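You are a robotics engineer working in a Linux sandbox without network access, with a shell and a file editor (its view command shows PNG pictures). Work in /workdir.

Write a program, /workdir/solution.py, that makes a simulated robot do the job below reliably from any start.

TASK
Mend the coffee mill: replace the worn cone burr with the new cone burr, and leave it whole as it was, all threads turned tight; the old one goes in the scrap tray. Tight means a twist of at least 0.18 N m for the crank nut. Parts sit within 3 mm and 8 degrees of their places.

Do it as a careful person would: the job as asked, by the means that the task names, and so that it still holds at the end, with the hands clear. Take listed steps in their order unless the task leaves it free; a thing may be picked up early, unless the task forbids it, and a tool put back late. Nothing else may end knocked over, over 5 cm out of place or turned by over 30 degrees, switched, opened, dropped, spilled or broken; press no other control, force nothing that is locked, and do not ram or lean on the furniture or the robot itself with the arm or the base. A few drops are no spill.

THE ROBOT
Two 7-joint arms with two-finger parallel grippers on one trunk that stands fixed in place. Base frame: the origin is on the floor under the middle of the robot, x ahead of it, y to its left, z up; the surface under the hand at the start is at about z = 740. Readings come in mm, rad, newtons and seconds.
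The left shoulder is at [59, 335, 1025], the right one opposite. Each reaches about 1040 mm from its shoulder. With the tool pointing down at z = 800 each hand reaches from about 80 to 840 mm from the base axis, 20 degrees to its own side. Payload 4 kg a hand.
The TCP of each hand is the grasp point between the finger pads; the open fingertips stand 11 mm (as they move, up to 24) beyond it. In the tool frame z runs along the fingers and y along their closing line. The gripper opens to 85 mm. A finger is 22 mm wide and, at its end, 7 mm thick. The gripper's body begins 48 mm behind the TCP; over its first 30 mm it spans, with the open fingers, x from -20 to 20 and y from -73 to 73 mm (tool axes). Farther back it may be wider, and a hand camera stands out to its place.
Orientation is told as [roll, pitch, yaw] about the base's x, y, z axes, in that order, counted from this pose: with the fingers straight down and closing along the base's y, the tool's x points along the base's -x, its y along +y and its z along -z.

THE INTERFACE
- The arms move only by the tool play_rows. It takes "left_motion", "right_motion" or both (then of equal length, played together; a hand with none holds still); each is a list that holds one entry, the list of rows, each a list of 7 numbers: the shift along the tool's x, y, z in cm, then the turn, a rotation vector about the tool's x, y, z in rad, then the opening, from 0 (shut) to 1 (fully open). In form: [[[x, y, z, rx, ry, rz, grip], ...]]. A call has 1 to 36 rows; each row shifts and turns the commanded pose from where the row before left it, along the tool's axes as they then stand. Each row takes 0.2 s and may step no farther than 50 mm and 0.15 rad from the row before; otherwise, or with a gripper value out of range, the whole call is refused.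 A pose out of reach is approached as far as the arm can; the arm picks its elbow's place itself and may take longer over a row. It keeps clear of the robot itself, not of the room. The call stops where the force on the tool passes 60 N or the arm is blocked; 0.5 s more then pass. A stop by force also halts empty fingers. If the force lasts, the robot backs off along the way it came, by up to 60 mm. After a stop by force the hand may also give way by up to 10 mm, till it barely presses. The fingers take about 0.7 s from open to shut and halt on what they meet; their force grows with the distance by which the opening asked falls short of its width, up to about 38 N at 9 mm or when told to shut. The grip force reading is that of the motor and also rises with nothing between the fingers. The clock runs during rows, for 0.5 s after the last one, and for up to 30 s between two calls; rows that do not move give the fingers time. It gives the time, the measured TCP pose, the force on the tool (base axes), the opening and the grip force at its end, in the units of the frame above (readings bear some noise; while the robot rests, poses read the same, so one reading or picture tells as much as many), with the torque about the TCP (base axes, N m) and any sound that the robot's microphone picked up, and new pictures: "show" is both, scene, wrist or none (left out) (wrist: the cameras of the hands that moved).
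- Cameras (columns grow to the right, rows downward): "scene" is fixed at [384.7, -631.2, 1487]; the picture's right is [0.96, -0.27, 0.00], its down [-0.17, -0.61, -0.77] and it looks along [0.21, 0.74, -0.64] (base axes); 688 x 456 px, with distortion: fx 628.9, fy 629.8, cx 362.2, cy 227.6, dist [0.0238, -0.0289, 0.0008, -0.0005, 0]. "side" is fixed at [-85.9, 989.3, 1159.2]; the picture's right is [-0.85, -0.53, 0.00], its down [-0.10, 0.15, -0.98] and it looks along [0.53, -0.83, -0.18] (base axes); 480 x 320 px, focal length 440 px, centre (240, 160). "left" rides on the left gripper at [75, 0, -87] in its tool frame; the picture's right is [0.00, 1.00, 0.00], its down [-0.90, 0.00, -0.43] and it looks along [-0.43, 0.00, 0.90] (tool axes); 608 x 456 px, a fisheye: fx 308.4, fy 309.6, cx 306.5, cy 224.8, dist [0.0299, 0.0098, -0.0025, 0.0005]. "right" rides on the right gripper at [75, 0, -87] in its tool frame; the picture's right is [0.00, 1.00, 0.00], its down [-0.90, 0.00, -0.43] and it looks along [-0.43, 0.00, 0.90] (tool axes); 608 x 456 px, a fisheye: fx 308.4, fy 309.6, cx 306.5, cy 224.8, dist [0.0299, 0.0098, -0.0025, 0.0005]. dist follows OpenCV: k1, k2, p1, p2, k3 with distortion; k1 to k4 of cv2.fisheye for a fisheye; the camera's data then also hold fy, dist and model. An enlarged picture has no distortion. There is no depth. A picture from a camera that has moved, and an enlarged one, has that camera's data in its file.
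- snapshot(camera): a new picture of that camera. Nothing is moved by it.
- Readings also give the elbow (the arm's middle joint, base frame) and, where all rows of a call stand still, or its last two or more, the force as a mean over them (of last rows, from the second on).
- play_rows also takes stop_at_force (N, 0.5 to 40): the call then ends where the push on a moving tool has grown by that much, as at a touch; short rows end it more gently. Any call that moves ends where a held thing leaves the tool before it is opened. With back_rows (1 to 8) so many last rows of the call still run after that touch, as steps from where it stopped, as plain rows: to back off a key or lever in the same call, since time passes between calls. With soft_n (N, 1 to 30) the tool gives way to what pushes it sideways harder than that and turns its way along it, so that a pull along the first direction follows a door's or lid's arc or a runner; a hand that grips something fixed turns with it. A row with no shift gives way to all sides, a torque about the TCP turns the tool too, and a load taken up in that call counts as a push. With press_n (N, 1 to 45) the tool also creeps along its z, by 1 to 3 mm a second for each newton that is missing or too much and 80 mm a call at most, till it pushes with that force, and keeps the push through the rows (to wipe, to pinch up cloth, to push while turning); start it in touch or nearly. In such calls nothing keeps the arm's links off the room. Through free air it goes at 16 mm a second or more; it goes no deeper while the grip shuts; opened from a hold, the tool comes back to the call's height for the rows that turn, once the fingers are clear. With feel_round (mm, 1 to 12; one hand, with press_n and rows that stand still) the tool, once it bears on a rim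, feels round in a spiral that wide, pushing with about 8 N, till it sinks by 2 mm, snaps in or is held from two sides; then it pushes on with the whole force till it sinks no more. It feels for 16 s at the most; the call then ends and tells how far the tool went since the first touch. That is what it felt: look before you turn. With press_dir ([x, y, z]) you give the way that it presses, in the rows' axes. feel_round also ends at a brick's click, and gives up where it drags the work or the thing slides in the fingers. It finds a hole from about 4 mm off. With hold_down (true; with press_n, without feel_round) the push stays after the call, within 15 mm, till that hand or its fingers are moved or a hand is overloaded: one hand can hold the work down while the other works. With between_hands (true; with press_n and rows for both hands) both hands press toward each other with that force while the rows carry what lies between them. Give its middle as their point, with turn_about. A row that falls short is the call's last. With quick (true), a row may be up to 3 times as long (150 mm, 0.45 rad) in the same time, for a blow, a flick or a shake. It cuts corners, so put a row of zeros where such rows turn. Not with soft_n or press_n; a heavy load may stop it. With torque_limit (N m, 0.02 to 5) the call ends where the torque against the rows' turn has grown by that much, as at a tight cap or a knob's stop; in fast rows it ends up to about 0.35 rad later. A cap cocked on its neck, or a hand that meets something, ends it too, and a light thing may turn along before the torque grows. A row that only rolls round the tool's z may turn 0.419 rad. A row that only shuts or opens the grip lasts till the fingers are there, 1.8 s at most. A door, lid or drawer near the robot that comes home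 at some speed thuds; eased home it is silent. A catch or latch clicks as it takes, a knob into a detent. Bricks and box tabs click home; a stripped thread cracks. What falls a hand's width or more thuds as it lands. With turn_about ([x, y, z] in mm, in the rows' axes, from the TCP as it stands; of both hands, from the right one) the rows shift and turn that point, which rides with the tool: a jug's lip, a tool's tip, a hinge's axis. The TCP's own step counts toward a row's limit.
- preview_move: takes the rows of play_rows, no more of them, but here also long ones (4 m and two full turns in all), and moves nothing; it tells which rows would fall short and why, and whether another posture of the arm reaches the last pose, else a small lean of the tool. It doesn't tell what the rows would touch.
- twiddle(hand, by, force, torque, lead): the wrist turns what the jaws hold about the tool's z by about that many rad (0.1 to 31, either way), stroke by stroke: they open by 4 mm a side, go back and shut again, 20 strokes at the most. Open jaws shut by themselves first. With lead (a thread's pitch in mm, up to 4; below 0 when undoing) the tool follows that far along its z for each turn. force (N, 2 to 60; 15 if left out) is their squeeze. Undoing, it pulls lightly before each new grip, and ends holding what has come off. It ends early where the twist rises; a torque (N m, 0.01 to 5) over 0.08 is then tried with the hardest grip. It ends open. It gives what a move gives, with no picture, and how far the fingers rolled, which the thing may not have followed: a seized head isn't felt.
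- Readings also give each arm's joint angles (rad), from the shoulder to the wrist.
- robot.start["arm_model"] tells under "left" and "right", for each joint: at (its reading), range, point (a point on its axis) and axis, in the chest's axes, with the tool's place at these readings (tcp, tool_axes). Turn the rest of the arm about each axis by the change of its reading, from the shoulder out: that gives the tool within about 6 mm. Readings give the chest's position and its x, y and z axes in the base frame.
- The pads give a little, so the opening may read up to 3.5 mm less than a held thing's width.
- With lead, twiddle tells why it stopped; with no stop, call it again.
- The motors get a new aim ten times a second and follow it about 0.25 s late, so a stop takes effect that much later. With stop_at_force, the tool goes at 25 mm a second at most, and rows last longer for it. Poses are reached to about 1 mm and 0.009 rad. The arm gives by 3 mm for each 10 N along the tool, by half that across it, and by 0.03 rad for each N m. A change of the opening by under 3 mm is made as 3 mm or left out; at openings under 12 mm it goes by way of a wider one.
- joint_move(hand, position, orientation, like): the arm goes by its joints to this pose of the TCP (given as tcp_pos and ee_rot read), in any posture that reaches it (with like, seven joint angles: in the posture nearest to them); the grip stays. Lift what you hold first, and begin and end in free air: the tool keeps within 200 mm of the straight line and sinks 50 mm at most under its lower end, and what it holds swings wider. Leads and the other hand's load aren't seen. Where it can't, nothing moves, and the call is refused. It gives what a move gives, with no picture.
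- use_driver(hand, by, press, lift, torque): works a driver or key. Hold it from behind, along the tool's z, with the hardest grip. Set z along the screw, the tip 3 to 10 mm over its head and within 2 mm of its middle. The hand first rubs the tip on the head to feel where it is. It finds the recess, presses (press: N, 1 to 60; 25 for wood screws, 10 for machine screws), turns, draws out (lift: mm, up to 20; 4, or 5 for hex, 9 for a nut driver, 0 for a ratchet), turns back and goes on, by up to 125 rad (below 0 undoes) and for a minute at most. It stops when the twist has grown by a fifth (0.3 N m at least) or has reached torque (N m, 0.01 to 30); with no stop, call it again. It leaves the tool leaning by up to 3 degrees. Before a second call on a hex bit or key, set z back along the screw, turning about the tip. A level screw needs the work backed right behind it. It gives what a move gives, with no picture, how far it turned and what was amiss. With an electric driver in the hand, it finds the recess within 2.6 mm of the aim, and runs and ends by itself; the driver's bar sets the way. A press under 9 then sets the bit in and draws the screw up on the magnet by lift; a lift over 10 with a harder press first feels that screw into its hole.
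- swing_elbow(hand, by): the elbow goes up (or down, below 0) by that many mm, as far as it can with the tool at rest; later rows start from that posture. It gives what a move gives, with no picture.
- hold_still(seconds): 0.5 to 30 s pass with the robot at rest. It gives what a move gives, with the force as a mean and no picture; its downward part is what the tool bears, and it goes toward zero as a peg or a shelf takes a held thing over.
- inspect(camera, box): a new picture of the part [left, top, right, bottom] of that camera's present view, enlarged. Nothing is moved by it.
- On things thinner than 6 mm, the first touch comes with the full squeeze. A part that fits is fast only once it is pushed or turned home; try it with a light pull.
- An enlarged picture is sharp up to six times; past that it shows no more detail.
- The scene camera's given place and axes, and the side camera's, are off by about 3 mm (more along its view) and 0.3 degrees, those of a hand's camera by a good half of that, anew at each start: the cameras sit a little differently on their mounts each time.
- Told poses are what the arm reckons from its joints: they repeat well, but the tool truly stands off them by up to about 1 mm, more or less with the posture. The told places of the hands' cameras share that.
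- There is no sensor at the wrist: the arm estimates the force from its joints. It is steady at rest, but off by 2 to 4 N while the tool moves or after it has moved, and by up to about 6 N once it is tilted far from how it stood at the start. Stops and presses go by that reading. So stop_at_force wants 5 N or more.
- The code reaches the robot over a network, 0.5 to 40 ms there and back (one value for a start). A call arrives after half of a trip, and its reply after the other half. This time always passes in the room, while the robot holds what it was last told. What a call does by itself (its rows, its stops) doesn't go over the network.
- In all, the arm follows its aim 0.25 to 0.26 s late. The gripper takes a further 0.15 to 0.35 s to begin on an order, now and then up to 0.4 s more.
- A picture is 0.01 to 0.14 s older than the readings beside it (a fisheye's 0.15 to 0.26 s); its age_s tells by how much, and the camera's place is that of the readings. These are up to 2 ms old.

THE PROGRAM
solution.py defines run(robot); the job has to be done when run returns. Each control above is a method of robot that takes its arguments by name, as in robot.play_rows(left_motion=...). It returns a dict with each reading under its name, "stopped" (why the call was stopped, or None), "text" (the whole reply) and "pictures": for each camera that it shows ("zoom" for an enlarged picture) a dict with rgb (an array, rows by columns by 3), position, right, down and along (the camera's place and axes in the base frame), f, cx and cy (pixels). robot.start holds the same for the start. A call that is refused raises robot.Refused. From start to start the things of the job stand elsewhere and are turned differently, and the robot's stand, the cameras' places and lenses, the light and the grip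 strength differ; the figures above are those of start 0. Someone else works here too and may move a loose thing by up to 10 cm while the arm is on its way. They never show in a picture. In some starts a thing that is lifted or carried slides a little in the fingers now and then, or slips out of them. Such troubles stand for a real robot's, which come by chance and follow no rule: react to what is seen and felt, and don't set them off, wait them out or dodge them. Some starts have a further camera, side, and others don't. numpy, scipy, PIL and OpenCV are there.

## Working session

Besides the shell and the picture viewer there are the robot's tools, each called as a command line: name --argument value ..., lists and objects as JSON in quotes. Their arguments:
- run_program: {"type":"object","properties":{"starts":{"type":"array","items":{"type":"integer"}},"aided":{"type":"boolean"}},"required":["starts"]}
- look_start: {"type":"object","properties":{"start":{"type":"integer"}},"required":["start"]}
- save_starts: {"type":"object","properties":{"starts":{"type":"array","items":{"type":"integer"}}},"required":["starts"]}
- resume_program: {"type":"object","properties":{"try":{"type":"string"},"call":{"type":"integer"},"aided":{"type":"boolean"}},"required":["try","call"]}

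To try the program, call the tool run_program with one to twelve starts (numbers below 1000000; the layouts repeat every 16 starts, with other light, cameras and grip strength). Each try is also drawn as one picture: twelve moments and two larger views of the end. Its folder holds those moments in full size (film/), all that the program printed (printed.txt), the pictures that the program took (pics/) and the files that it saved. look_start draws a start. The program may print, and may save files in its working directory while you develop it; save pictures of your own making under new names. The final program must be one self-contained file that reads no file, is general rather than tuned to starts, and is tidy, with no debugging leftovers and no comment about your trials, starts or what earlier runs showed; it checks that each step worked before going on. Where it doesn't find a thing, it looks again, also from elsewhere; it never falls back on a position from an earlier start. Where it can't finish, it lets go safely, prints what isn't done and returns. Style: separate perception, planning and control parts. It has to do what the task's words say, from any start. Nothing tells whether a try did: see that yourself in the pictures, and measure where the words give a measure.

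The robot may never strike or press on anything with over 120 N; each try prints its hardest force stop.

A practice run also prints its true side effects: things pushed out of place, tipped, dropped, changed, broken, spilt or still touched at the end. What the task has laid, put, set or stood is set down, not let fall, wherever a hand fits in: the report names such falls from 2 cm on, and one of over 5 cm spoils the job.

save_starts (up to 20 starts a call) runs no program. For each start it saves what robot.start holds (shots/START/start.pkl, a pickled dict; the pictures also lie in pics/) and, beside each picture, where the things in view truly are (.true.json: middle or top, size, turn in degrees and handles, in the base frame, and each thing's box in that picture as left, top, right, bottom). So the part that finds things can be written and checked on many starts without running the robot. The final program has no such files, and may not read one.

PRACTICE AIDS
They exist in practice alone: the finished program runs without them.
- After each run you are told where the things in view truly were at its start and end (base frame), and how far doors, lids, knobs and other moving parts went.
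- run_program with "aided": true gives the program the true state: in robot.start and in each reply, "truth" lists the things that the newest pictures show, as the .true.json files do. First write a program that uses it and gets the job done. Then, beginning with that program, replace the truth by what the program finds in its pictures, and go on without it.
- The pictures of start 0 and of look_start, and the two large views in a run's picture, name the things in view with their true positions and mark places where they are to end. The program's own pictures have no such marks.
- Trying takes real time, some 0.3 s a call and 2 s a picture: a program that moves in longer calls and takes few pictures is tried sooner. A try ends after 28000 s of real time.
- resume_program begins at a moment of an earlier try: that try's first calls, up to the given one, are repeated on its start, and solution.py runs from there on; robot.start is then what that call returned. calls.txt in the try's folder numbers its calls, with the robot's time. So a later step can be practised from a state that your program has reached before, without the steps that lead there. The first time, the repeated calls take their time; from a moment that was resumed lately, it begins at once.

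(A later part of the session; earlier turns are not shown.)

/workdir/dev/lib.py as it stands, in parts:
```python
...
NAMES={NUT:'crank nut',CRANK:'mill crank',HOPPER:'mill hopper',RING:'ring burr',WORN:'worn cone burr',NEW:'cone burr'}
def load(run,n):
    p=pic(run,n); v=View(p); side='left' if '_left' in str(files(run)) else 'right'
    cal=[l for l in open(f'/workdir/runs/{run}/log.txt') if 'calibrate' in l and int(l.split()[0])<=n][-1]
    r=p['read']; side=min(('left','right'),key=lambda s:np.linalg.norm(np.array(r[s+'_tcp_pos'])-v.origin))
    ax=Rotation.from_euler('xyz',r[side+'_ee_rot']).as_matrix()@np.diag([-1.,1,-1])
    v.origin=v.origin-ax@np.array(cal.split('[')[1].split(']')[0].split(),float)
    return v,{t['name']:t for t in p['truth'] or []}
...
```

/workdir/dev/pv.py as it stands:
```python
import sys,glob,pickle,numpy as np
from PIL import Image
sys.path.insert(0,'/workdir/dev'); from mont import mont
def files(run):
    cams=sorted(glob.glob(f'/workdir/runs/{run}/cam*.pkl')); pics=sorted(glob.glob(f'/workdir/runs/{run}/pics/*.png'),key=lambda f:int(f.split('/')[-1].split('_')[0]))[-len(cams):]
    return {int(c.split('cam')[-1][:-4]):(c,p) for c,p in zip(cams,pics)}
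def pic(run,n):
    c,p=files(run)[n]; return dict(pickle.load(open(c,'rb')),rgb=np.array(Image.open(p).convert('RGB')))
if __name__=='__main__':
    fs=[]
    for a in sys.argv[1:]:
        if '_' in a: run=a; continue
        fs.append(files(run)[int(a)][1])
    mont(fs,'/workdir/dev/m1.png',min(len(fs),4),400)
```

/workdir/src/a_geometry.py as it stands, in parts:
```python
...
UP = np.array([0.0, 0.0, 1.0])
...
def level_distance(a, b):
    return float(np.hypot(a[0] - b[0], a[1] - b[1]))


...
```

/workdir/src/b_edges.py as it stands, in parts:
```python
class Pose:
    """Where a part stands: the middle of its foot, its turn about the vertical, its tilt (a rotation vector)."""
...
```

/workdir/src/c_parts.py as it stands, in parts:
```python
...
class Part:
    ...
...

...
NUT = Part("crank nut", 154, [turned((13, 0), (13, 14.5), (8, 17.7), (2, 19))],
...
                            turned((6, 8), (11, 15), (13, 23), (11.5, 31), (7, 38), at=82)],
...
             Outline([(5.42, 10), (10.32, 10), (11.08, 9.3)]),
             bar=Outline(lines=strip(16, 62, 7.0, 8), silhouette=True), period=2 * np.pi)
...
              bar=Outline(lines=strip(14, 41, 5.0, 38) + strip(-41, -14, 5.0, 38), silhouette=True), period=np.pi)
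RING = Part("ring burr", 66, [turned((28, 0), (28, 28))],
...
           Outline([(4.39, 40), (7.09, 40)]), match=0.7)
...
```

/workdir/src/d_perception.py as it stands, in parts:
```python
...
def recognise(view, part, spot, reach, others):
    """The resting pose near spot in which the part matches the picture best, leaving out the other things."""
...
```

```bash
        tcp, attitude = hold.tool(pose)
        shape = tcp[..., None, :] + hand_shape(hold.width) @ attitude.axes.T
        overlap = np.maximum(self.look_up(self.tops, shape) + self.centre[2] - shape[..., 2], 0)
        raised = tcp + UP * (self.centre[2] + TRAVEL_HEIGHT - tcp[..., 2:])
        strain = overreach(self.shoulder, tcp - UP * 15, attitude) + overreach(self.shoulder, raised, attitude)
        outward = np.arctan2(tcp[..., 1] - self.shoulder[1], tcp[..., 0] - self.shoulder[0])
        return (25 * np.minimum(overlap.max(-1), 25) + 0.5 * overlap.sum(-1) + 200 * strain
                + 120 * wrap(attitude.heading - outward) ** 2)

    def parking(self, holds, start, tilt=0.0):
        """A free place near start where a part can be set down with the first of holds and taken with the others."""
        part, choices = holds[0].part, []
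        spots = self.grid[::3, ::3].reshape(-1, 3)
        spots = spots[self.look_up(self.room, spots) > part.radius + 12]
        if not len(spots):
            raise Setback(f"there is no free place for the {part.name}")
        ways = start + (spots - start)[:, None] * np.linspace(0, 1, 16)[:, None]
        lengths = np.linalg.norm((spots - start)[:, :2], axis=-1)
        costs = (10 * np.maximum(part.radius + 40 - self.look_up(self.room, spots), 0)
                 + lengths * (0.5 + (self.look_up(self.tops, ways) > 0).mean(1)))
        for heading in np.arange(-2.4, 2.41, 0.2):
            poses = Resting(part, spots, heading + holds[0].twist, tilt)
            total = costs + sum(self.awkwardness(hold, poses) for hold in holds) / len(holds)
            choices.append((total.min(), Resting(part, spots[total.argmin()], poses.yaw, tilt)))
        cost, pose = min(choices, key=lambda choice: choice[0])
        note("parking", part.name, pose.spot, pose.yaw - holds[0].twist, tilt, cost)
        return pose
E
python3 - <<'E'
p='src/a_geometry.py'; s=open(p).read()
s=s.replace("import copy\n","import collections\nimport copy\nimport functools\n"); open(p,'w').write(s)
p='src/b_edges.py'; s=open(p).read()
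s=s.replace("    gx, gy = cv2.Sobel(image, cv2.CV_32F, 1, 0) / 8, cv2.Sobel(image, cv2.CV_32F, 0, 1) / 8\n","    gx, gy = (np.atleast_3d(cv2.Sobel(image, cv2.CV_32F, *order)) / 8 for order in ((1, 0), (0, 1)))\n"); open(p,'w').write(s)
p='src/c_parts.py'; s=open(p).read()
a=s.index("class Grip("); b=s.index("MILL_SOLID =")
s=s[:a]+'''class Grip(NamedTuple):
    """How to take a resting part: across width, with the fingertips depth under a point of the part."""
    point: tuple
    depth: float
    width: float


@dataclass(frozen=True, eq=False)
class Part:
    """A part of the mill, in its own frame: the origin under its middle hole, z along the shaft."""
    name: str
    seat: float  # height of its foot over the bench when it is fitted
    solid: list  # convex pieces
    grips: dict  # by each tilt about its own x at which it can rest
    outline: Outline  # edges of its top
    underside: tuple = ()  # radii of the edges under its foot
    reddish: bool = False
    match: float = 0.5  # share of the outline that a picture has to show
    lean: float = LEAN  # of the hand that holds it
    bar: Outline = None  # edges that show its yaw
    period: float = 0.0  # of its yaw, if that matters

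    @functools.cached_property
    def points(self):
        return np.concatenate(self.solid)

    @property
    def middle(self):
        return (self.points.min(0) + self.points.max(0)) / 2

    @property
    def radius(self):
        return np.ptp(self.points[:, 0]) / 2

    @property
    def face(self):
        return self.outline.points[:, 2].max()

    def pieces(self, pose):
        return [pose.place(piece) for piece in self.solid]

    def is_round(self, tilt):
        return self is not CRANK and tilt % np.pi == 0


NUT = Part("crank nut", 154, [turned((13, 0), (13, 14.5), (8, 17.7), (2, 19))],
           {0.0: Grip((0, 0, 8), 4.5, 26), np.pi / 2: Grip((0, 0, 15), 10, 26), np.pi: Grip((0, 0, 5), 8, 26)},
           Outline([(12.7, 14.5)]), underside=(12.3, 5.3), reddish=True, match=0.15, lean=0.0)
CRANK = Part("crank", 144, [turned((11, 0), (11, 10)), box((0, 88), (-7, 7), (0, 7)),
                            turned((6, 8), (11, 15), (13, 23), (11.5, 31), (7, 38), at=82)],
             {0.0: Grip((82, 0, 23), 11, 26), 1.34: Grip((82, 0, 28), 9.5, 26), -1.34: Grip((82, 0, 28), 9.5, 26)},
             Outline([(5.42, 10), (10.32, 10), (11.08, 9.3)]),
             bar=Outline(lines=strip(16, 62, 7.0, 8), silhouette=True), period=2 * np.pi)
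HOPPER = Part("hopper", 86, [turned((30, 0), (30, 10)), turned((30, 10), (45, 40)), turned((10, 38), (10, 58))],
              {0.0: Grip((0, 0, 50), 7.5, 20), 1.22: Grip((0, 0, 55), 6, 20), 2.67: Grip((0, 0, 3), 5, 60)},
              Outline([(5.84, 58), (9.17, 58), (9.93, 57.3), (44.7, 40)]), underside=(29.5,), reddish=True, match=0.4,
              bar=Outline(lines=strip(14, 41, 5.0, 38) + strip(-41, -14, 5.0, 38), silhouette=True), period=np.pi)
RING = Part("ring burr", 66, [turned((28, 0), (28, 28))],
            {0.0: Grip((0, 0, 20), 8, 56), np.pi / 2: Grip((0, 0, 21), 8, 56), np.pi: Grip((0, 0, 8), 8, 56)},
            Outline([(20.15, 28), (27.08, 28), (28.08, 27.2)]), underside=(27.1, 19))
NEW = Part("new cone burr", 66, [turned((17, 0), (17, 2), (8, 26)), turned((8, 26), (8, 39), (7, 40))],
           {0.0: Grip((0, 0, 34), 6, 16), 1.81: Grip((0, 0, 35), 6, 19)},
           Outline([(4.39, 40), (7.09, 40)]), match=0.7)
WORN = replace(NEW, name="worn cone burr", reddish=True)


class Resting(Pose):
    """The pose of a part that rests with its middle over spot, tilted about its own x."""

    def __init__(self, part, spot, yaw, tilt, quality=0.0):
        super().__init__((0, 0, 0), yaw, direction(yaw) * tilt, quality)
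        self.spot, self.rest_tilt = spot, tilt
        self.foot = spot - at_height(self.place(part.middle), self.place(part.points)[:, 2].min())


'''+s[b:]
s=s.replace("CRANK_WHOLE = Outline([(10.6, 9)], strip(16, 66, 7.0, 6))\n","")
open(p,'w').write(s)
p='src/f_control.py'; s=open(p).read()
a=s.index("    def locate(")
s=s[:a]+'''    def locate(self, part, expected, reach, free="xy", any_turn=False, check_colour=False, shown=1.0):
        """The pose of an upright part within reach of the expected one, or None; shown: the share that is in sight."""
        radius = np.abs(part.outline.points[:, 0]).max()
        view = self.close_up(expected.foot + UP * part.face, max(radius + 7, 22) + reach)
        pose = measure_part(view, part, expected, reach, free)
        if pose.quality < part.match * shown or check_colour and not has_colour_of(view, part, pose):
            return None
        if part.bar:
            view = self.close_up(pose.foot + UP * part.face, 70)
            pose = measure_turn(view, part, pose, None if any_turn else expected.yaw)
        return pose

    def recognise(self, part, spot, reach, others):
        """The likeliest resting pose of a part within reach of spot."""
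        view = self.close_up(spot + UP * 12, 1.5 * part.radius + reach)
        pose = recognise(view, part, spot, reach, others)
        if pose.quality > 0.35:
            pose = recognise(view, part, pose.spot, 6, others)
        note("recognise", part.name, spot, pose.spot, np.degrees(pose.yaw), np.degrees(pose.rest_tilt), pose.quality, redness(view, part, pose))
        return pose
'''
open(p,'w').write(s)
E
cat > src/g_job.py <<'E'

class Scout:
    """Finds things with the camera of the working hand and keeps what is known of them."""

    VANTAGES = [(0.0, 0.0), (0.0, LEAN), (-130.0, 0.33), (130.0, 0.33)]

    def __init__(self, robot):
        self.hands = {side: Hand(robot, side) for side in ("left", "right")}
        self.hand = self.eye = self.mill = self.tray = self.bench = None
        self.level = BENCH
        self.fitted = [WORN, RING, HOPPER, CRANK, NUT]
        self.loose, self.last_seen, self.turns, self.first_views = {}, {}, {}, []

    def use_hand(self, side):
        for hand in self.hands.values():
            if hand.side != side:
                if hand is self.hand:
                    self.go_high(0.0, 0.0)
                hand.move(np.array([330.0, 500.0 * np.sign(hand.shoulder[1]), 1120.0]))
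        self.hand = self.hands[side]
        self.hand.unfold()
        self.eye = Eye(self.hand)
        for sideways in (0.0, -120.0, 120.0):
            self.go_high(sideways, LEAN)
            if self.eye.calibrate():
                break

    def rise(self):
        """Takes the hand up, clear of everything on the bench."""
        hand = self.hand
        if hand.aim[2] < self.level + TRAVEL_HEIGHT - 10:
            place = at_height(hand.aim, self.level + TRAVEL_HEIGHT)
            for _ in range(10):
                if np.linalg.norm(place - WRIST * hand.axes[:, 2] - hand.shoulder) > ARM_SPAN[1] - 5:
                    place -= direction(hand.outward(place)) * 5
            hand.move(place)

    def go_high(self, sideways, lean):
        self.rise()
        place = np.array([480.0, sideways, self.level + 320])
        self.hand.move(place, Attitude(0.0, lean), None if self.hand.load else 85.0)

    def approach(self, tcp, attitude, opening):
        """Brings the empty hand to a pose from above."""
        hand = self.hand
        if level_distance(hand.aim, tcp) > 30 or np.abs(np.subtract(attitude, hand.attitude)).max() > 0.3:
            self.rise()
            hand.move(at_height(tcp, max(tcp[2], self.level + TRAVEL_HEIGHT)), attitude, opening)
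        hand.move(tcp, attitude, opening)

    def hover(self, point, height, heading, lean=LEAN, opening=85.0):
        """Brings the fingertips of the empty hand to this height over point."""
        attitude = Attitude(heading, lean)
        tip = attitude.axes @ lowest_corner(20.0, attitude.axes)
        self.approach(at_height(point, self.level + height) - tip, attitude, opening)

    def vantages(self, first=0):
        """Pictures of the bench from one place after another."""
        for sideways, lean in self.VANTAGES[first:]:
            self.go_high(sideways, lean)
            yield self.eye.overview()

    def seat_of(self, part):
        return Pose(self.mill.foot + UP * part.seat, self.mill.yaw + self.turns.get(part, 0.0))

    def known_parts(self):
        """The convex pieces of all parts whose places are known."""
        places = {part: self.seat_of(part) for part in self.fitted} | self.loose
        return [piece for part, pose in places.items() for piece in part.pieces(pose)]

    def mill_pieces(self):
        return [self.mill.place(piece) for piece in MILL_SOLID]

    def is_over_tray(self, point):
        inside = (point - self.tray.foot) @ self.tray.axes
        return abs(inside[0]) < 40 and abs(inside[1]) < 32

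    def map_bench(self, wanted=()):
        """Maps all that stands on the bench but the wanted pieces."""
        obstacles = self.known_parts() + self.mill_pieces() + [self.tray.place(piece) for piece in TRAY_SOLID]
        self.bench = BenchMap(next(self.vantages()), self.level, self.hand.shoulder, obstacles, list(wanted))

    def mill_outline(self):
        return MILL_WITH_HOPPER if HOPPER in self.fitted else MILL_BARE

    def see_mill(self, foot):
        """Measures the mill from straight above foot; gives the picture, or None if the mill is not there."""
        nearer = min(self.hands.values(), key=lambda hand: level_distance(hand.shoulder, foot))
        if nearer is not self.hand and (self.mill is None or level_distance(foot, self.mill.foot) > 20):
            self.use_hand(nearer.side)
        self.hover(foot, 205, self.hand.outward(foot))
        view = self.eye.close_up(at_height(foot, self.level + 100), 105)
        pose = measure_mill(view, self.mill_outline(), foot, 35)
        if pose is None:
            return None
        if self.mill is None:
            self.level = pose.foot[2]
        else:
            pose.yaw = self.mill.yaw + wrap(pose.yaw - self.mill.yaw, np.pi / 2)
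        self.mill = Pose(at_height(pose.foot, self.level), pose.yaw)
        return view

    def spot_mill(self):
        """Likely places of the mill, the likeliest first."""
        for view in self.vantages(1):
            for pose in search_level(view, self.mill_outline(), np.array([600.0, 0.0, self.level]), 240, 2.0,
                                     np.radians(np.arange(0, 90, 3)), count=3):
                near = min(level_distance(hand.shoulder, pose.foot) for hand in self.hands.values())
                if pose.quality > 0.4 and near < 800:
                    yield pose.foot

    def find_mill(self):
        """Measures the mill where it was or else wherever it is now; gives the picture from above."""
        for foot in itertools.chain([self.mill.foot] if self.mill else [], self.spot_mill()):
            view = self.see_mill(foot)
            if view and level_distance(foot, self.mill.foot) > 8:
                view = self.see_mill(self.mill.foot)
            if view:
                return view
        raise Setback("the mill was not found")

    def see_shaft(self):
        foot = measure_shaft(self.eye.close_up(self.mill.foot + UP * SHAFT_TOP, 22), self.mill.foot)
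        if foot is None:
            raise Setback("the shaft is not where it was")
        self.mill.foot = foot

    def see_seated(self, part):
        """The pose of the part if it is the topmost on the shaft and sits at its height, else None."""
        self.find_mill()
        seat = self.seat_of(part)
        pose = self.eye.locate(part, seat, 3, any_turn=True, check_colour=part is NUT, shown=0.5)
        return pose if pose and level_distance(pose.foot, seat.foot) < 3 else None

    def find_tray(self):
        for view in self.vantages():
            pose = find_tray(view, np.array([500.0, 0.0, self.level]), 280)
            if pose:
                self.tray = pose
                return
        raise Setback("the scrap tray was not found")

    def find_spare(self):
        """Looks over the whole bench for the new burr."""
        for view in self.vantages():
            for guess in search_level(view, NEW.outline, np.array([500.0, -80.0, self.level]), 400, 1.0, count=5):
                pose = self.eye.locate(NEW, guess, 8, check_colour=True)
                if pose:
                    self.last_seen[NEW] = pose.foot
                    return
        raise Setback(f"the {NEW.name} was not found")

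    def find_stray(self, part):
        """Looks for a part that may lie anyhow on the mill or the bench; gives its resting pose, or None."""
        self.find_mill()
        heights = [PLATE_TOP] + [top.seat + rim for top, rim in ((RING, 28), (HOPPER, 40)) if [top] == self.fitted[-1:]]
        found = [self.eye.recognise(part, self.mill.foot + UP * height, 60, []) for height in heights]
        others, last = self.known_parts(), self.last_seen.get(part, self.mill.foot)
        for before, view in zip(self.first_views, self.vantages()):
            spots = new_things(before, view, np.array([500.0, 0.0, self.level]), part.radius, others + self.mill_pieces())
            for spot in sorted(spots, key=lambda spot: level_distance(spot, last)) + [at_height(last, self.level)]:
                floor = spot + UP * TRAY_FLOOR * self.is_over_tray(spot)
                found.append(self.eye.recognise(part, floor, part.radius + 12, others))
                if found[-1].quality > 0.62:
                    break
            best = max(found, key=lambda pose: pose.quality)
            if best.quality > 0.55:
                break
        if best.quality < 0.47:
            return None
        self.last_seen[part] = best.spot
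        return best

    def survey(self):
        self.use_hand("left")
        view = self.find_mill()
        for part in (CRANK, HOPPER):
            self.turns[part] = measure_turn(view, part, self.seat_of(part)).yaw - self.mill.yaw
        self.first_views = list(self.vantages())
        self.find_tray()
        self.find_spare()


class Fitter(Scout):
    """Takes, carries, sets down and fits the parts."""

    PITCH = 1.25
    CRANK_SAG = 0.157
    TIGHT = 0.3

    def __init__(self, robot):
        super().__init__(robot)
        self.hold = None
        self.crank_lead = np.radians(7.0)
        self.attempts = collections.Counter()
        self.chance = np.random.default_rng(0)

    def held_pose(self):
        hand, hold = self.hand, self.hold
        heading = Attitude.of(hand.axes, hand.attitude.heading).heading
        return Pose(hand.tcp + hand.axes @ hold.offset, heading + hold.twist)

    def cheapest(self, part, options, cost):
        """The option of least cost; the oftener the part has been tried, the more the choice is varied."""
        return min(options, key=lambda option: cost(option) + self.chance.uniform(0, 80 * self.attempts[part]))

    def close_on(self, hold, pose, slack=2.0):
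        """Lowers the open hand round the part and shuts it."""
        hand, name = self.hand, hold.part.name
        tcp, attitude = hold.tool(pose)
        hand.move(at_height(tcp, hand.aim[2]), attitude, hold.width + 16)
        if not hand.feel(tcp, 8.0) and not hand.feel(tcp, 8.0) and hand.tcp[2] - tcp[2] > slack:
            raise Setback(f"something is in the way of the {name}")
        miss = (hand.axes.T @ (tcp - hand.tcp)) * (1, 0, 1)
        hand.grip(0.0)
        width = hand.read("opening") + 0.6
        note("grip", name, hand.read("opening"), hand.read("gripper_force"), hand.tcp - tcp)
        if abs(width - hold.width) > slack:
            hand.grip(hold.width + 16)
            raise Setback(f"the {name} is not between the fingers")
        hand.load, self.hold = width, replace(hold, offset=hold.offset + miss)

    def carry(self, foot, yaw=None):
        """Takes the held part, upright, to foot."""
        yaw = self.hand.attitude.heading + self.hold.twist if yaw is None else yaw
        self.hand.move(*self.hold.tool(Pose(foot, yaw)))

    def lift_to(self, height, force=12.0):
        """Draws the held part straight up, stopping if it sticks."""
        hand = self.hand
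        target = hand.aim + UP * max(self.level + height - self.held_pose().foot[2], 0.0)
        if not any(hand.feel(target, force) for _ in range(3)):
            raise Setback(f"the {self.hold.part.name} did not come off")

    def check_hold(self):
        """Measures how the part sits in the hand now."""
        hand, hold = self.hand, self.hold
        part, expected = hold.part, self.held_pose()
        fixed_axis = {NUT: 0, CRANK: 1}.get(part)
        pose = self.eye.locate(part, expected, 8, "xyz" if fixed_axis is None else "xy")
        if pose is None:
            raise Setback(f"the {part.name} has shifted in the fingers")
        offset = hand.axes.T @ (pose.foot - hand.tcp)
        if fixed_axis is not None:
            ray = offset + hand.axes.T @ UP * part.face - self.eye.lens.origin
            offset += ray * (hold.offset - offset)[fixed_axis] / ray[fixed_axis]
        note("hold", part.name, turn(-UP * hand.attitude.heading) @ hand.axes @ (offset - hold.offset), np.degrees(pose.yaw - expected.yaw))
        hold.offset = offset
        hold.twist += wrap(pose.yaw - expected.yaw)

    def lower_to(self, pose, beyond=7.0):
        """Lowers the held part until it bears on something; tells how far over pose it ended."""
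        hand, gap = self.hand, np.inf
        tcp, _ = self.hold.tool(pose)
        for _ in range(8):
            hand.feel(tcp - UP * beyond, 7.0, 3.5)
            before, gap = gap, hand.tcp[2] - tcp[2]
            note("lowered", self.hold.part.name, gap, hand.read("wrist_force"))
            if gap < 2.5 or before - gap < 1.5:
                break
        return gap

    def release(self):
        width, self.hold = self.hold.width, None
        self.hand.grip(width + 16)

    def set_down(self, pose):
        """Sets the held part on the bench or in the tray; it counts as loose once it is seen to stand there."""
        hand, part = self.hand, self.hold.part
        tcp, attitude = self.hold.tool(pose)
        self.last_seen[part] = pose.spot
        hand.move(at_height(tcp, hand.aim[2]), attitude)
        hand.move(tcp + UP * 45)
        if self.lower_to(pose, 15) > 12:
            raise Setback(f"something is in the way under the {part.name}")
        self.release()
        hand.move(hand.aim + UP * 45)
        if pose.rest_tilt == 0 and (seen := self.eye.locate(part, pose, 8, any_turn=part is HOPPER)):
            self.loose[part] = seen

    def mill_hold(self, part):
        """How the part is held at the mill."""
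        seat, heading = self.seat_of(part), self.hand.outward(self.mill.foot)
        if part is CRANK:
            heading += wrap(seat.yaw + np.pi / 2 - heading, np.pi)
        return Hold.planned(part, seat, heading)

    def fitting_yaw(self, hold, extra_turn=0.0):
        """The yaw with which the held part goes onto the shaft."""
        yaw = self.hand.outward(self.mill.foot) + hold.twist
        if hold.part.period:
            yaw += wrap(self.seat_of(hold.part).yaw + extra_turn - yaw, hold.part.period)
        return yaw

    def bench_hold(self, part, pose):
        """The best hold on a standing part with which it can be fitted."""
        def cost(hold):
            askew = self.fitting_yaw(hold) - hold.twist - self.hand.outward(self.mill.foot)
            return self.bench.awkwardness(hold, pose) + 60 * askew ** 2

        outward = self.hand.outward(pose.foot)
        if part is CRANK:
            headings = [outward + wrap(pose.yaw - self.mill_hold(part).twist - outward)]
        else:
            headings = outward + np.arange(-1.5, 1.51, 0.1)
        return self.cheapest(part, [Hold.planned(part, pose, heading) for heading in headings], cost)

    def pick_from_bench(self, part):
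        pose = self.loose.pop(part)
        self.last_seen[part] = pose.place(part.middle)
        self.map_bench(part.pieces(pose))
        hold = self.bench_hold(part, pose)
        note("pick", part.name, pose.yaw - hold.twist, self.bench.awkwardness(hold, pose))
        self.hover(pose.foot, 75, pose.yaw - hold.twist, part.lean, hold.width + 30)
        seen = self.eye.locate(part, pose, 12, check_colour=True)
        if seen is None:
            raise Setback(f"the {part.name} is not where it was")
        seen.yaw = pose.yaw + wrap(seen.yaw - pose.yaw)
        self.close_on(Hold.planned(part, seen, seen.yaw - hold.twist), seen)

    def shift(self, part, pose):
        """Sets a stray part on a free place: nearer to upright if the arm can do that from here, else handier."""
        def helps(hold):
            if tilt:
                return can_right(hold, tilt)
            return hold.lean == part.lean and (part is not CRANK or np.cos(hold.twist - self.mill_hold(part).twist) > 0)

        tilt = pose.rest_tilt
        ways = list(ways_to_take(part, pose, self.hand.outward(pose.spot)))
        hold, pose = self.cheapest(part, ways, lambda way: self.bench.awkwardness(*way) + AWKWARD * (not helps(way[0])))
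        tcp, attitude = hold.tool(pose)
        note("shift", part.name, tcp, list(attitude), helps(hold), self.bench.awkwardness(hold, pose))
        self.approach(at_height(tcp, min(tcp[2] + 90, self.level + TRAVEL_HEIGHT)), attitude, hold.width + 16)
        self.close_on(hold, pose, slack=7.0)
        self.lift_to(self.held_pose().foot[2] - self.level + 40)
        self.rise()
        if helps(hold):
            self.set_down(self.bench.parking([self.hold], pose.spot, righted(tilt)))
        else:
            better = max((other for other, _ in ways if helps(other)), key=lambda other: np.cos(other.twist - hold.twist))
            self.set_down(self.bench.parking([self.hold, better], pose.spot, tilt))

    def pick_from_mill(self, part):
        view = self.find_mill()
        hold = self.mill_hold(part)
        self.hover(self.mill.foot, 195, self.seat_of(part).yaw - hold.twist, opening=hold.width + 16)
        self.see_shaft()
        pose = self.seat_of(part)
        if part is CRANK:
            pose.yaw += wrap(measure_turn(view, part, pose).yaw - pose.yaw)
            pose = Pose(pose.foot + UP * 1.4, pose.yaw, np.cross(UP, direction(pose.yaw)) * self.CRANK_SAG)
        self.fitted.remove(part)
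        self.close_on(Hold.planned(part, pose, pose.yaw - hold.twist), pose)
        if part is CRANK:
            self.carry(self.held_pose().foot)
        self.lift_to(SHAFT_TOP + 10)
        self.check_hold()

    def over_shaft(self, height):
        """The upright tool's TCP over the shaft, as near to height as the arm reaches."""
        foot = self.mill.foot
        return at_height(foot, min(self.level + height, upright_ceiling(self.hand.shoulder, foot)))

    def unscrew_nut(self):
        self.find_mill()
        hand, hold = self.hand, self.mill_hold(NUT)
        _, attitude = hold.tool(self.seat_of(NUT))
        hand.move(self.over_shaft(240) - direction(attitude.heading) * 30 + UP * 30, attitude, hold.width + 16)
        hand.move(self.over_shaft(210))
        view = self.eye.close_up(self.mill.foot + UP * 126, 60)
        rim = search_level(view, HOPPER_RIM, self.mill.foot, 8, 0.4)[0]
        rim = fit_outline(view, HOPPER_RIM, rim, "xy", (1.2, 0.8, 0.4))
        note("rim", rim.foot, rim.quality)
        if rim.quality < 0.2:
            raise Setback("the mill is not where it was")
        self.mill.foot = rim.foot
        self.fitted.remove(NUT)
        self.close_on(hold, self.seat_of(NUT))
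        hold, self.hold, seated = self.hold, None, hand.tcp
        for turns in range(1, 16):
            if "come off" in hand.twiddle(by=-2 * np.pi, force=30, lead=-self.PITCH)[1]:
                break
            place = seated + UP * min(turns * self.PITCH, 8.0)
            hand.move(place, attitude, hold.width + 12)
            hand.grip(0.0)
            if hand.feel(place + UP * 6, 7.0, 1.5):
                break
            hand.move(place)
        else:
            raise Setback("the nut did not come off")
        hand.load, self.hold = hold.width, hold
        hand.move(at_height(hand.aim, max(self.over_shaft(205)[2], hand.aim[2])), Attitude(hand.attitude.heading, 0.0))
        self.rise()
        self.check_hold()

    def bring_over_shaft(self):
        """Carries the held part beside the shaft's tip, measures both, and centres it just over the tip."""
        hold, part = self.hold, self.hold.part
        extra_turn = self.crank_lead if part is CRANK else 0.0
        yaw = self.fitting_yaw(hold, extra_turn)
        back = direction(yaw - hold.twist) * (28 if part is CRANK else 1.4 * part.radius + 12)
        high = self.level + SHAFT_TOP + (24 if part in (CRANK, NUT) else 12)
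        self.carry(at_height(self.held_pose().foot, high))
        self.carry(at_height(self.mill.foot - back, high), yaw)
        self.see_shaft()
        self.check_hold()
        pose = Pose(self.mill.foot + UP * (SHAFT_TOP + 4), self.fitting_yaw(hold, extra_turn))
        self.hand.settle(*hold.tool(pose))
        return pose.yaw

    def slide_on(self, part):
        """Lowers a part from the bench down the shaft to its seat."""
        self.pick_from_bench(part)
        seat = Pose(self.seat_of(part).foot, self.bring_over_shaft())
        gap = self.lower_to(seat, 0.5 if part is CRANK else 7.0)
        if part is CRANK:
            self.check_hold()
            gap = self.held_pose().foot[2] - seat.foot[2]
        if abs(gap) > 3:
            raise Setback(f"the {part.name} did not go down to its seat")
        self.release()
        self.fitted.append(part)
        self.hand.feel(at_height(self.hand.aim, self.level + 215))

    def screw_on_nut(self):
        """Screws the nut from the bench onto the shaft; tells whether it ran all the way down and is tight."""
        hand = self.hand
        self.pick_from_bench(NUT)
        yaw = self.bring_over_shaft()
        if abs(self.lower_to(Pose(self.mill.foot + UP * (SHAFT_TOP - 3), yaw))) > 2.5:
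            raise Setback("the nut did not find the shaft")
        attitude, start, width, self.hold = hand.attitude, hand.tcp, self.hold.width, None
        rolled, stops = 0.0, 0
        while rolled < 70 and stops < 2:
            angle, reason = hand.twiddle(by=2 * np.pi, force=15, lead=self.PITCH, torque=self.TIGHT)
            if hand.opening < width + 4:
                raise Setback("the nut fell off the shaft")
            rolled += max(angle, 0.5)
            stops = stops * (angle < 0.5) + 1 if "torque asked for" in reason else 0
            hand.move(start - UP * min(rolled / (2 * np.pi) * self.PITCH, 7.0), attitude, width + 12)
        self.fitted.append(NUT)
        hand.move(at_height(hand.aim, self.over_shaft(205)[2]))
        return stops == 2 and rolled > 30


class Job(Fitter):
    """The order of the work, and what to do when a step goes wrong."""

    STACK = [NEW, RING, HOPPER, CRANK, NUT]
    MOST_STEPS = 60

    def __init__(self, robot):
        super().__init__(robot)
        self.misfits = {WORN}
        self.missing = set()

    @property
    def scrapped(self):
        return WORN in self.loose and self.is_over_tray(self.loose[WORN].place(WORN.middle))

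    def take_off(self, part):
        if part is WORN:
            self.find_tray()
        self.map_bench()
        if part is NUT:
            self.unscrew_nut()
        else:
            self.pick_from_mill(part)
        self.missing.clear()
        if part is WORN:
            self.put_in_tray()
        else:
            self.set_down(self.bench.parking([self.hold], self.mill.foot))

    def put_in_tray(self):
        spot = self.tray.foot + UP * TRAY_FLOOR
        yaws = self.hand.outward(spot) + self.hold.twist + np.arange(-1.5, 1.51, 0.1)
        poses = [Resting(WORN, spot, yaw, 0.0) for yaw in yaws]
        self.set_down(min(poses, key=lambda pose: self.bench.awkwardness(self.hold, pose)))
        self.find_tray()

    def scrap(self, part):
        self.find_tray()
        self.pick_from_bench(part)
        self.rise()
        self.put_in_tray()

    def put_on(self, part):
        self.misfits.add(part)
        if part is NUT:
            if not self.screw_on_nut():
                raise Setback("the nut did not get tight at the foot of its thread")
        else:
            self.slide_on(part)
        self.missing.clear()
        self.check_seat(part)

    def check_seat(self, part):
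        """Confirms the part that was put on last; marks what is turned too far from how it was."""
        if self.see_seated(part) is None:
            self.fitted.remove(part)
            raise Setback(f"the {part.name} is not on its seat")
        self.misfits.discard(part)
        turned_part = {HOPPER: HOPPER, NUT: CRANK}.get(part)
        if turned_part:
            seat = self.seat_of(turned_part)
            view = self.eye.close_up(seat.foot + UP * turned_part.face, 70)
            error = wrap(measure_turn(view, turned_part, seat).yaw - seat.yaw, turned_part.period)
            note("seated", turned_part.name, np.degrees(error))
            if abs(error) > np.radians(7.0) and self.attempts[turned_part] < 3:
                self.misfits.add(turned_part)
                self.attempts[turned_part] += 1
                self.crank_lead -= np.clip(error, -0.1, 0.1) * (turned_part is CRANK)

    def retrieve(self, part):
        """Finds a part whose place is not known and, if need be, stands it up or moves it to where it can be taken."""
        if self.STACK.index(NEW if part is WORN else part) == len(self.fitted) and self.see_seated(part):
            self.fitted.append(part)
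            self.misfits.add(part)
            return
        pose = self.find_stray(part)
        if pose is None:
            self.missing.add(part)
            return
        self.map_bench(part.pieces(pose))
        if part is WORN and self.is_over_tray(pose.spot):
            self.loose[part] = pose
        elif (pose.rest_tilt == 0 and pose.spot[2] < self.level + 10
              and (seen := self.eye.locate(part, pose, 8, any_turn=True))
              and self.bench.awkwardness(self.bench_hold(part, seen), seen) < AWKWARD):
            self.loose[part] = seen
        else:
            self.shift(part, pose)

    def put_aside(self):
        """Gets rid of the held part: on a free place if that works, else on whatever is under it."""
        hand, hold = self.hand, self.hold
        tilt = np.sin(hold.twist) * round(hold.lean - hand.attitude.lean, 1)
        for _ in range(2):
            try:
                self.lift_to(SHAFT_TOP + 10)
                self.map_bench()
                return self.set_down(self.bench.parking([hold], self.mill.foot, tilt))
            except Setback:
                if not hand.load:
                    return
        hand.feel(at_height(hand.aim, self.level))
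        self.release()

    def recover(self):
        """Leaves the hand empty, open and up, whatever it was doing."""
        hand = self.hand
        if hand.load:
            self.put_aside()
        self.hold = None
        hand.grip(max(hand.opening, 42.0))
        if hand.aim[2] < self.level + 200:
            hand.feel(at_height(hand.aim, self.level + 200), 12.0)
        self.rise()

    def next_step(self):
        """The step that is due, and its part; None when no more can be done."""
        for part in (WORN, *self.STACK):
            if part not in (*self.fitted, *self.loose, *self.missing):
                return self.retrieve, part
        needed = self.STACK[len(self.fitted):][:1]
        if self.missing.intersection(needed) and HOPPER in self.fitted and self.attempts[HOPPER] < 3:
            self.misfits.add(HOPPER)
            self.attempts[HOPPER] = 3
        if self.misfits.intersection(self.fitted):
            return self.take_off, self.fitted[-1]
        if WORN in self.loose and not self.scrapped:
            return self.scrap, WORN
        if needed and needed[0] in self.loose:
            return self.put_on, needed[0]
        return None

    def mend(self):
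        self.survey()
        for _ in range(self.MOST_STEPS):
            due = self.next_step()
            if due is None:
                break
            step, part = due
            try:
                note("STEP", part.name, step.__name__)
                step(part)
            except Setback as setback:
                note("setback", part.name, str(setback))
                self.attempts[part] += 1
                self.recover()
                self.find_mill()

    def left_undone(self):
        wrong = [f"the {part.name} is not fitted properly" for part in self.STACK
                 if part not in self.fitted or part in self.misfits]
        return wrong + [f"the {WORN.name} is not in the scrap tray"] * (not self.scrapped)


def run(robot):
    job = Job(robot)
    try:
        job.mend()
    except (Setback, robot.Refused) as trouble:
        print("Gave up:", trouble)
    try:
        job.recover()
        job.go_high(0.0, 0.0)
    except (Setback, robot.Refused) as trouble:
        print("Could not withdraw the hand:", trouble)
    undone = job.left_undone()
    print("Not done: " + "; ".join(undone) if undone else "The mill is mended.")
E
sed -i 's/resting(p,at_height(t\[.centre.\],t\[.foot_top_z.\]\[0\]-0.8),np.radians(t\[.yaw.\]))/Resting(p,at_height(t["centre"],t["foot_top_z"][0]-0.8),np.radians(t["yaw"]),0.0)/; s/job.misfit=None; //' dev/xlib.py
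sh dev/build.sh
cat > dev/t2.py <<'E'
from lib import *
# seat check thresholds from the pictures taken above the mill
for run in ('026_start0','026_start17'):
    for l in open(f'/workdir/runs/{run}/log.txt'):
        if ' mill [' not in l: continue
        n=int(l.split()[0]); v,T=load(run,n); m=np.array(l.split('[')[1].split(']')[0].split(),float); m[2]=739.2
        on=[p for p in (WORN,NEW,RING,HOPPER,CRANK,NUT) if NAMES[p] in T and level_distance(T[NAMES[p]]['centre'],m)<(45 if p is CRANK else 5)]
        out=[]
        for p in (NEW,RING,HOPPER,CRANK,NUT):
            q=measure_part(v,p,Pose(m+UP*p.seat),3); out.append(f"{p.name[:5]} {q.quality:.2f}/{level_distance(q.foot,m):.1f}/{redness(v,p,q):.2f}")
        mm=[measure_mill(v,o,m,35) for o in (MILL_WITH_HOPPER,MILL_BARE)]
        print(n,(on[-1].name if on else '-').ljust(14),' '.join(out),[x and round(x.quality,2) for x in mm])
E
cd dev; python3 t2.py
```

```text
9 crank nut      new c 0.32/3.5/1.56 ring  0.00/2.2/1.61 hoppe 0.44/1.0/2.07 crank 0.34/4.2/1.19 crank 0.69/0.7/1.58 [0.72, 0.56]
19 crank nut      new c 0.34/3.6/1.56 ring  0.00/1.9/1.60 hoppe 0.46/1.1/2.04 crank 0.00/4.3/1.20 crank 0.54/0.9/1.57 [0.7, 0.56]
75 crank          new c 0.59/0.9/1.15 ring  0.00/0.4/1.32 hoppe 0.33/0.9/2.00 crank 0.58/1.6/1.17 crank 0.28/2.0/1.17 [0.74, 0.56]
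99 hopper         new c 0.66/0.5/1.18 ring  0.00/0.5/1.51 hoppe 0.59/0.8/2.01 crank 0.28/0.3/1.17 crank 0.23/3.4/1.20 [0.84, 0.59]
121 ring burr      new c 0.41/0.8/1.66 ring  0.69/0.5/1.34 hoppe 0.36/1.6/1.56 crank 0.29/2.0/1.17 crank 0.27/0.3/1.59 [0.64, 0.86]
143 worn cone burr new c 0.37/1.0/1.79 ring  0.34/1.3/1.35 hoppe 0.00/3.5/1.58 crank 0.28/2.2/1.17 crank 0.17/2.6/1.60 [0.62, 0.97]
180 new cone burr  new c 0.59/1.1/1.29 ring  0.36/1.2/1.19 hoppe 0.00/3.3/1.57 crank 0.32/0.6/1.16 crank 0.00/6.2/1.18 [0.62, 0.97]
200 ring burr      new c 0.55/1.1/1.17 ring  0.67/0.9/1.15 hoppe 0.30/1.4/1.55 crank 0.31/1.8/1.16 crank 0.29/0.9/1.16 [0.66, 0.81]
222 hopper         new c 0.72/0.5/1.18 ring  0.00/1.0/1.25 hoppe 0.56/1.0/1.75 crank 0.40/1.2/1.16 crank 0.21/3.2/1.19 [0.82, 0.59]
248 crank          new c 0.57/1.2/1.16 ring  0.00/0.7/1.24 hoppe 0.33/0.7/1.77 crank 0.62/1.4/1.18 crank 0.23/2.6/1.18 [0.76, 0.56]
285 crank nut      new c 0.40/3.4/1.55 ring  0.00/2.3/1.58 hoppe 0.39/0.6/1.75 crank 0.39/4.1/1.19 crank 0.60/0.8/1.56 [0.74, 0.56]
15 crank nut      new c 0.41/2.1/1.53 ring  0.00/2.3/1.57 hoppe 0.00/0.2/2.11 crank 0.00/3.3/1.39 crank 0.79/0.3/1.54 [0.66, 0.51]
25 crank nut      new c 0.41/1.5/1.53 ring  0.00/2.1/1.57 hoppe 0.33/0.4/2.12 crank 0.00/3.1/1.38 crank 0.74/0.5/1.54 [0.62, 0.49]
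76 crank          new c 0.55/0.7/1.17 ring  0.00/0.0/1.46 hoppe 0.33/0.6/2.06 crank 0.57/0.7/1.30 crank 0.30/2.4/1.18 [0.58, 0.54]
100 hopper         new c 0.54/0.7/1.20 ring  0.00/0.4/1.77 hoppe 0.50/0.3/2.13 crank 0.33/0.6/1.37 crank 0.26/1.1/1.26 [0.68, 0.55]
122 ring burr      new c 0.47/1.3/1.76 ring  0.65/0.3/1.36 hoppe 0.34/1.7/1.62 crank 0.31/1.0/1.38 crank 0.23/1.4/1.66 [0.59, 0.79]
144 worn cone burr new c 0.48/1.2/1.80 ring  0.36/0.5/1.40 hoppe 0.00/2.9/1.63 crank 0.24/0.2/1.36 crank 0.21/2.5/1.63 [0.56, 0.91]
181 new cone burr  new c 0.33/0.6/1.31 ring  0.35/0.6/1.23 hoppe 0.00/3.2/1.62 crank 0.00/1.8/1.32 crank 0.00/6.2/1.22 [0.59, 0.89]
201 ring burr      new c 0.36/0.6/1.17 ring  0.61/0.8/1.16 hoppe 0.26/2.8/1.59 crank 0.32/1.6/1.26 crank 0.00/2.3/1.17 [0.57, 0.72]
224 hopper         new c 0.62/0.5/1.19 ring  0.00/0.7/1.28 hoppe 0.48/0.3/1.74 crank 0.41/0.5/1.29 crank 0.28/3.2/1.21 [0.58, 0.51]
250 crank          new c 0.47/0.6/1.18 ring  0.00/0.9/1.28 hoppe 0.32/1.2/1.77 crank 0.54/0.5/1.28 crank 0.33/3.5/1.20 [0.56, 0.51]
287 crank nut      new c 0.34/2.4/1.53 ring  0.00/2.0/1.55 hoppe 0.00/0.2/1.75 crank 0.00/3.9/1.36 crank 0.89/0.4/1.53 [0.53, 0.52]
```

```bash
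cd /workdir/dev && cat > t3.py <<'E'
from lib import *
for run in ('026_start0','026_start17'):
    seen=set()
    for l in open(f'/workdir/runs/{run}/log.txt'):
        if ' mill [' not in l: continue
        n=int(l.split()[0]); v,T=load(run,n); m=np.array(l.split('[')[1].split(']')[0].split(),float); m[2]=739.2
        on=[p for p in (WORN,NEW,RING,HOPPER,CRANK,NUT) if NAMES[p] in T and level_distance(T[NAMES[p]]['centre'],m)<(45 if p is CRANK else 5)]
        if on[-1] in seen or on[-1] is NUT: continue
        seen.add(on[-1]); yaw=np.radians(T['coffee mill']['yaw'])
        others=[q for p in on for q in p.pieces(Pose(m+UP*p.seat,yaw))]
        out=[]
        for p in (NEW,RING,HOPPER,CRANK,NUT):
            if p in on: continue
            hs=[75]+{RING:[94],HOPPER:[126]}.get(on[-1],[])
            out.append(p.name[:7]+' '+'/'.join(f"{recognise(v,p,m+UP*h,60,o).quality:.2f}" for h in hs for o in ([others,[]] if h==75 else [[]])))
        print(n,on[-1].name.ljust(14),' | '.join(out))
E
python3 t3.py
```

```text
75 crank          new con 0.27/0.41 | crank n 0.43/0.56
99 hopper         new con 0.26/0.39/0.67 | crank 0.35/0.39/0.35 | crank n 0.43/0.53/0.38
121 ring burr      new con 0.35/0.47/0.53 | hopper 0.36/0.52/0.51 | crank 0.43/0.43/0.50 | crank n 0.48/0.71/0.57
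143 worn cone burr new con 0.34/0.52 | ring bu 0.49/0.49 | hopper 0.45/0.49 | crank 0.43/0.43 | crank n 0.44/0.44
180 new cone burr  ring bu 0.50/0.50 | hopper 0.46/0.47 | crank 0.44/0.44 | crank n 0.44/0.44
76 crank          new con 0.34/0.35 | crank n 0.38/0.43
100 hopper         new con 0.24/0.34/0.47 | crank 0.39/0.38/0.35 | crank n 0.35/0.53/0.43
122 ring burr      new con 0.30/0.40/0.46 | hopper 0.36/0.46/0.42 | crank 0.47/0.48/0.51 | crank n 0.39/0.65/0.52
144 worn cone burr new con 0.29/0.46 | ring bu 0.46/0.46 | hopper 0.45/0.45 | crank 0.46/0.46 | crank n 0.39/0.39
181 new cone burr  ring bu 0.47/0.47 | hopper 0.45/0.45 | crank 0.48/0.48 | crank n 0.40/0.32
```

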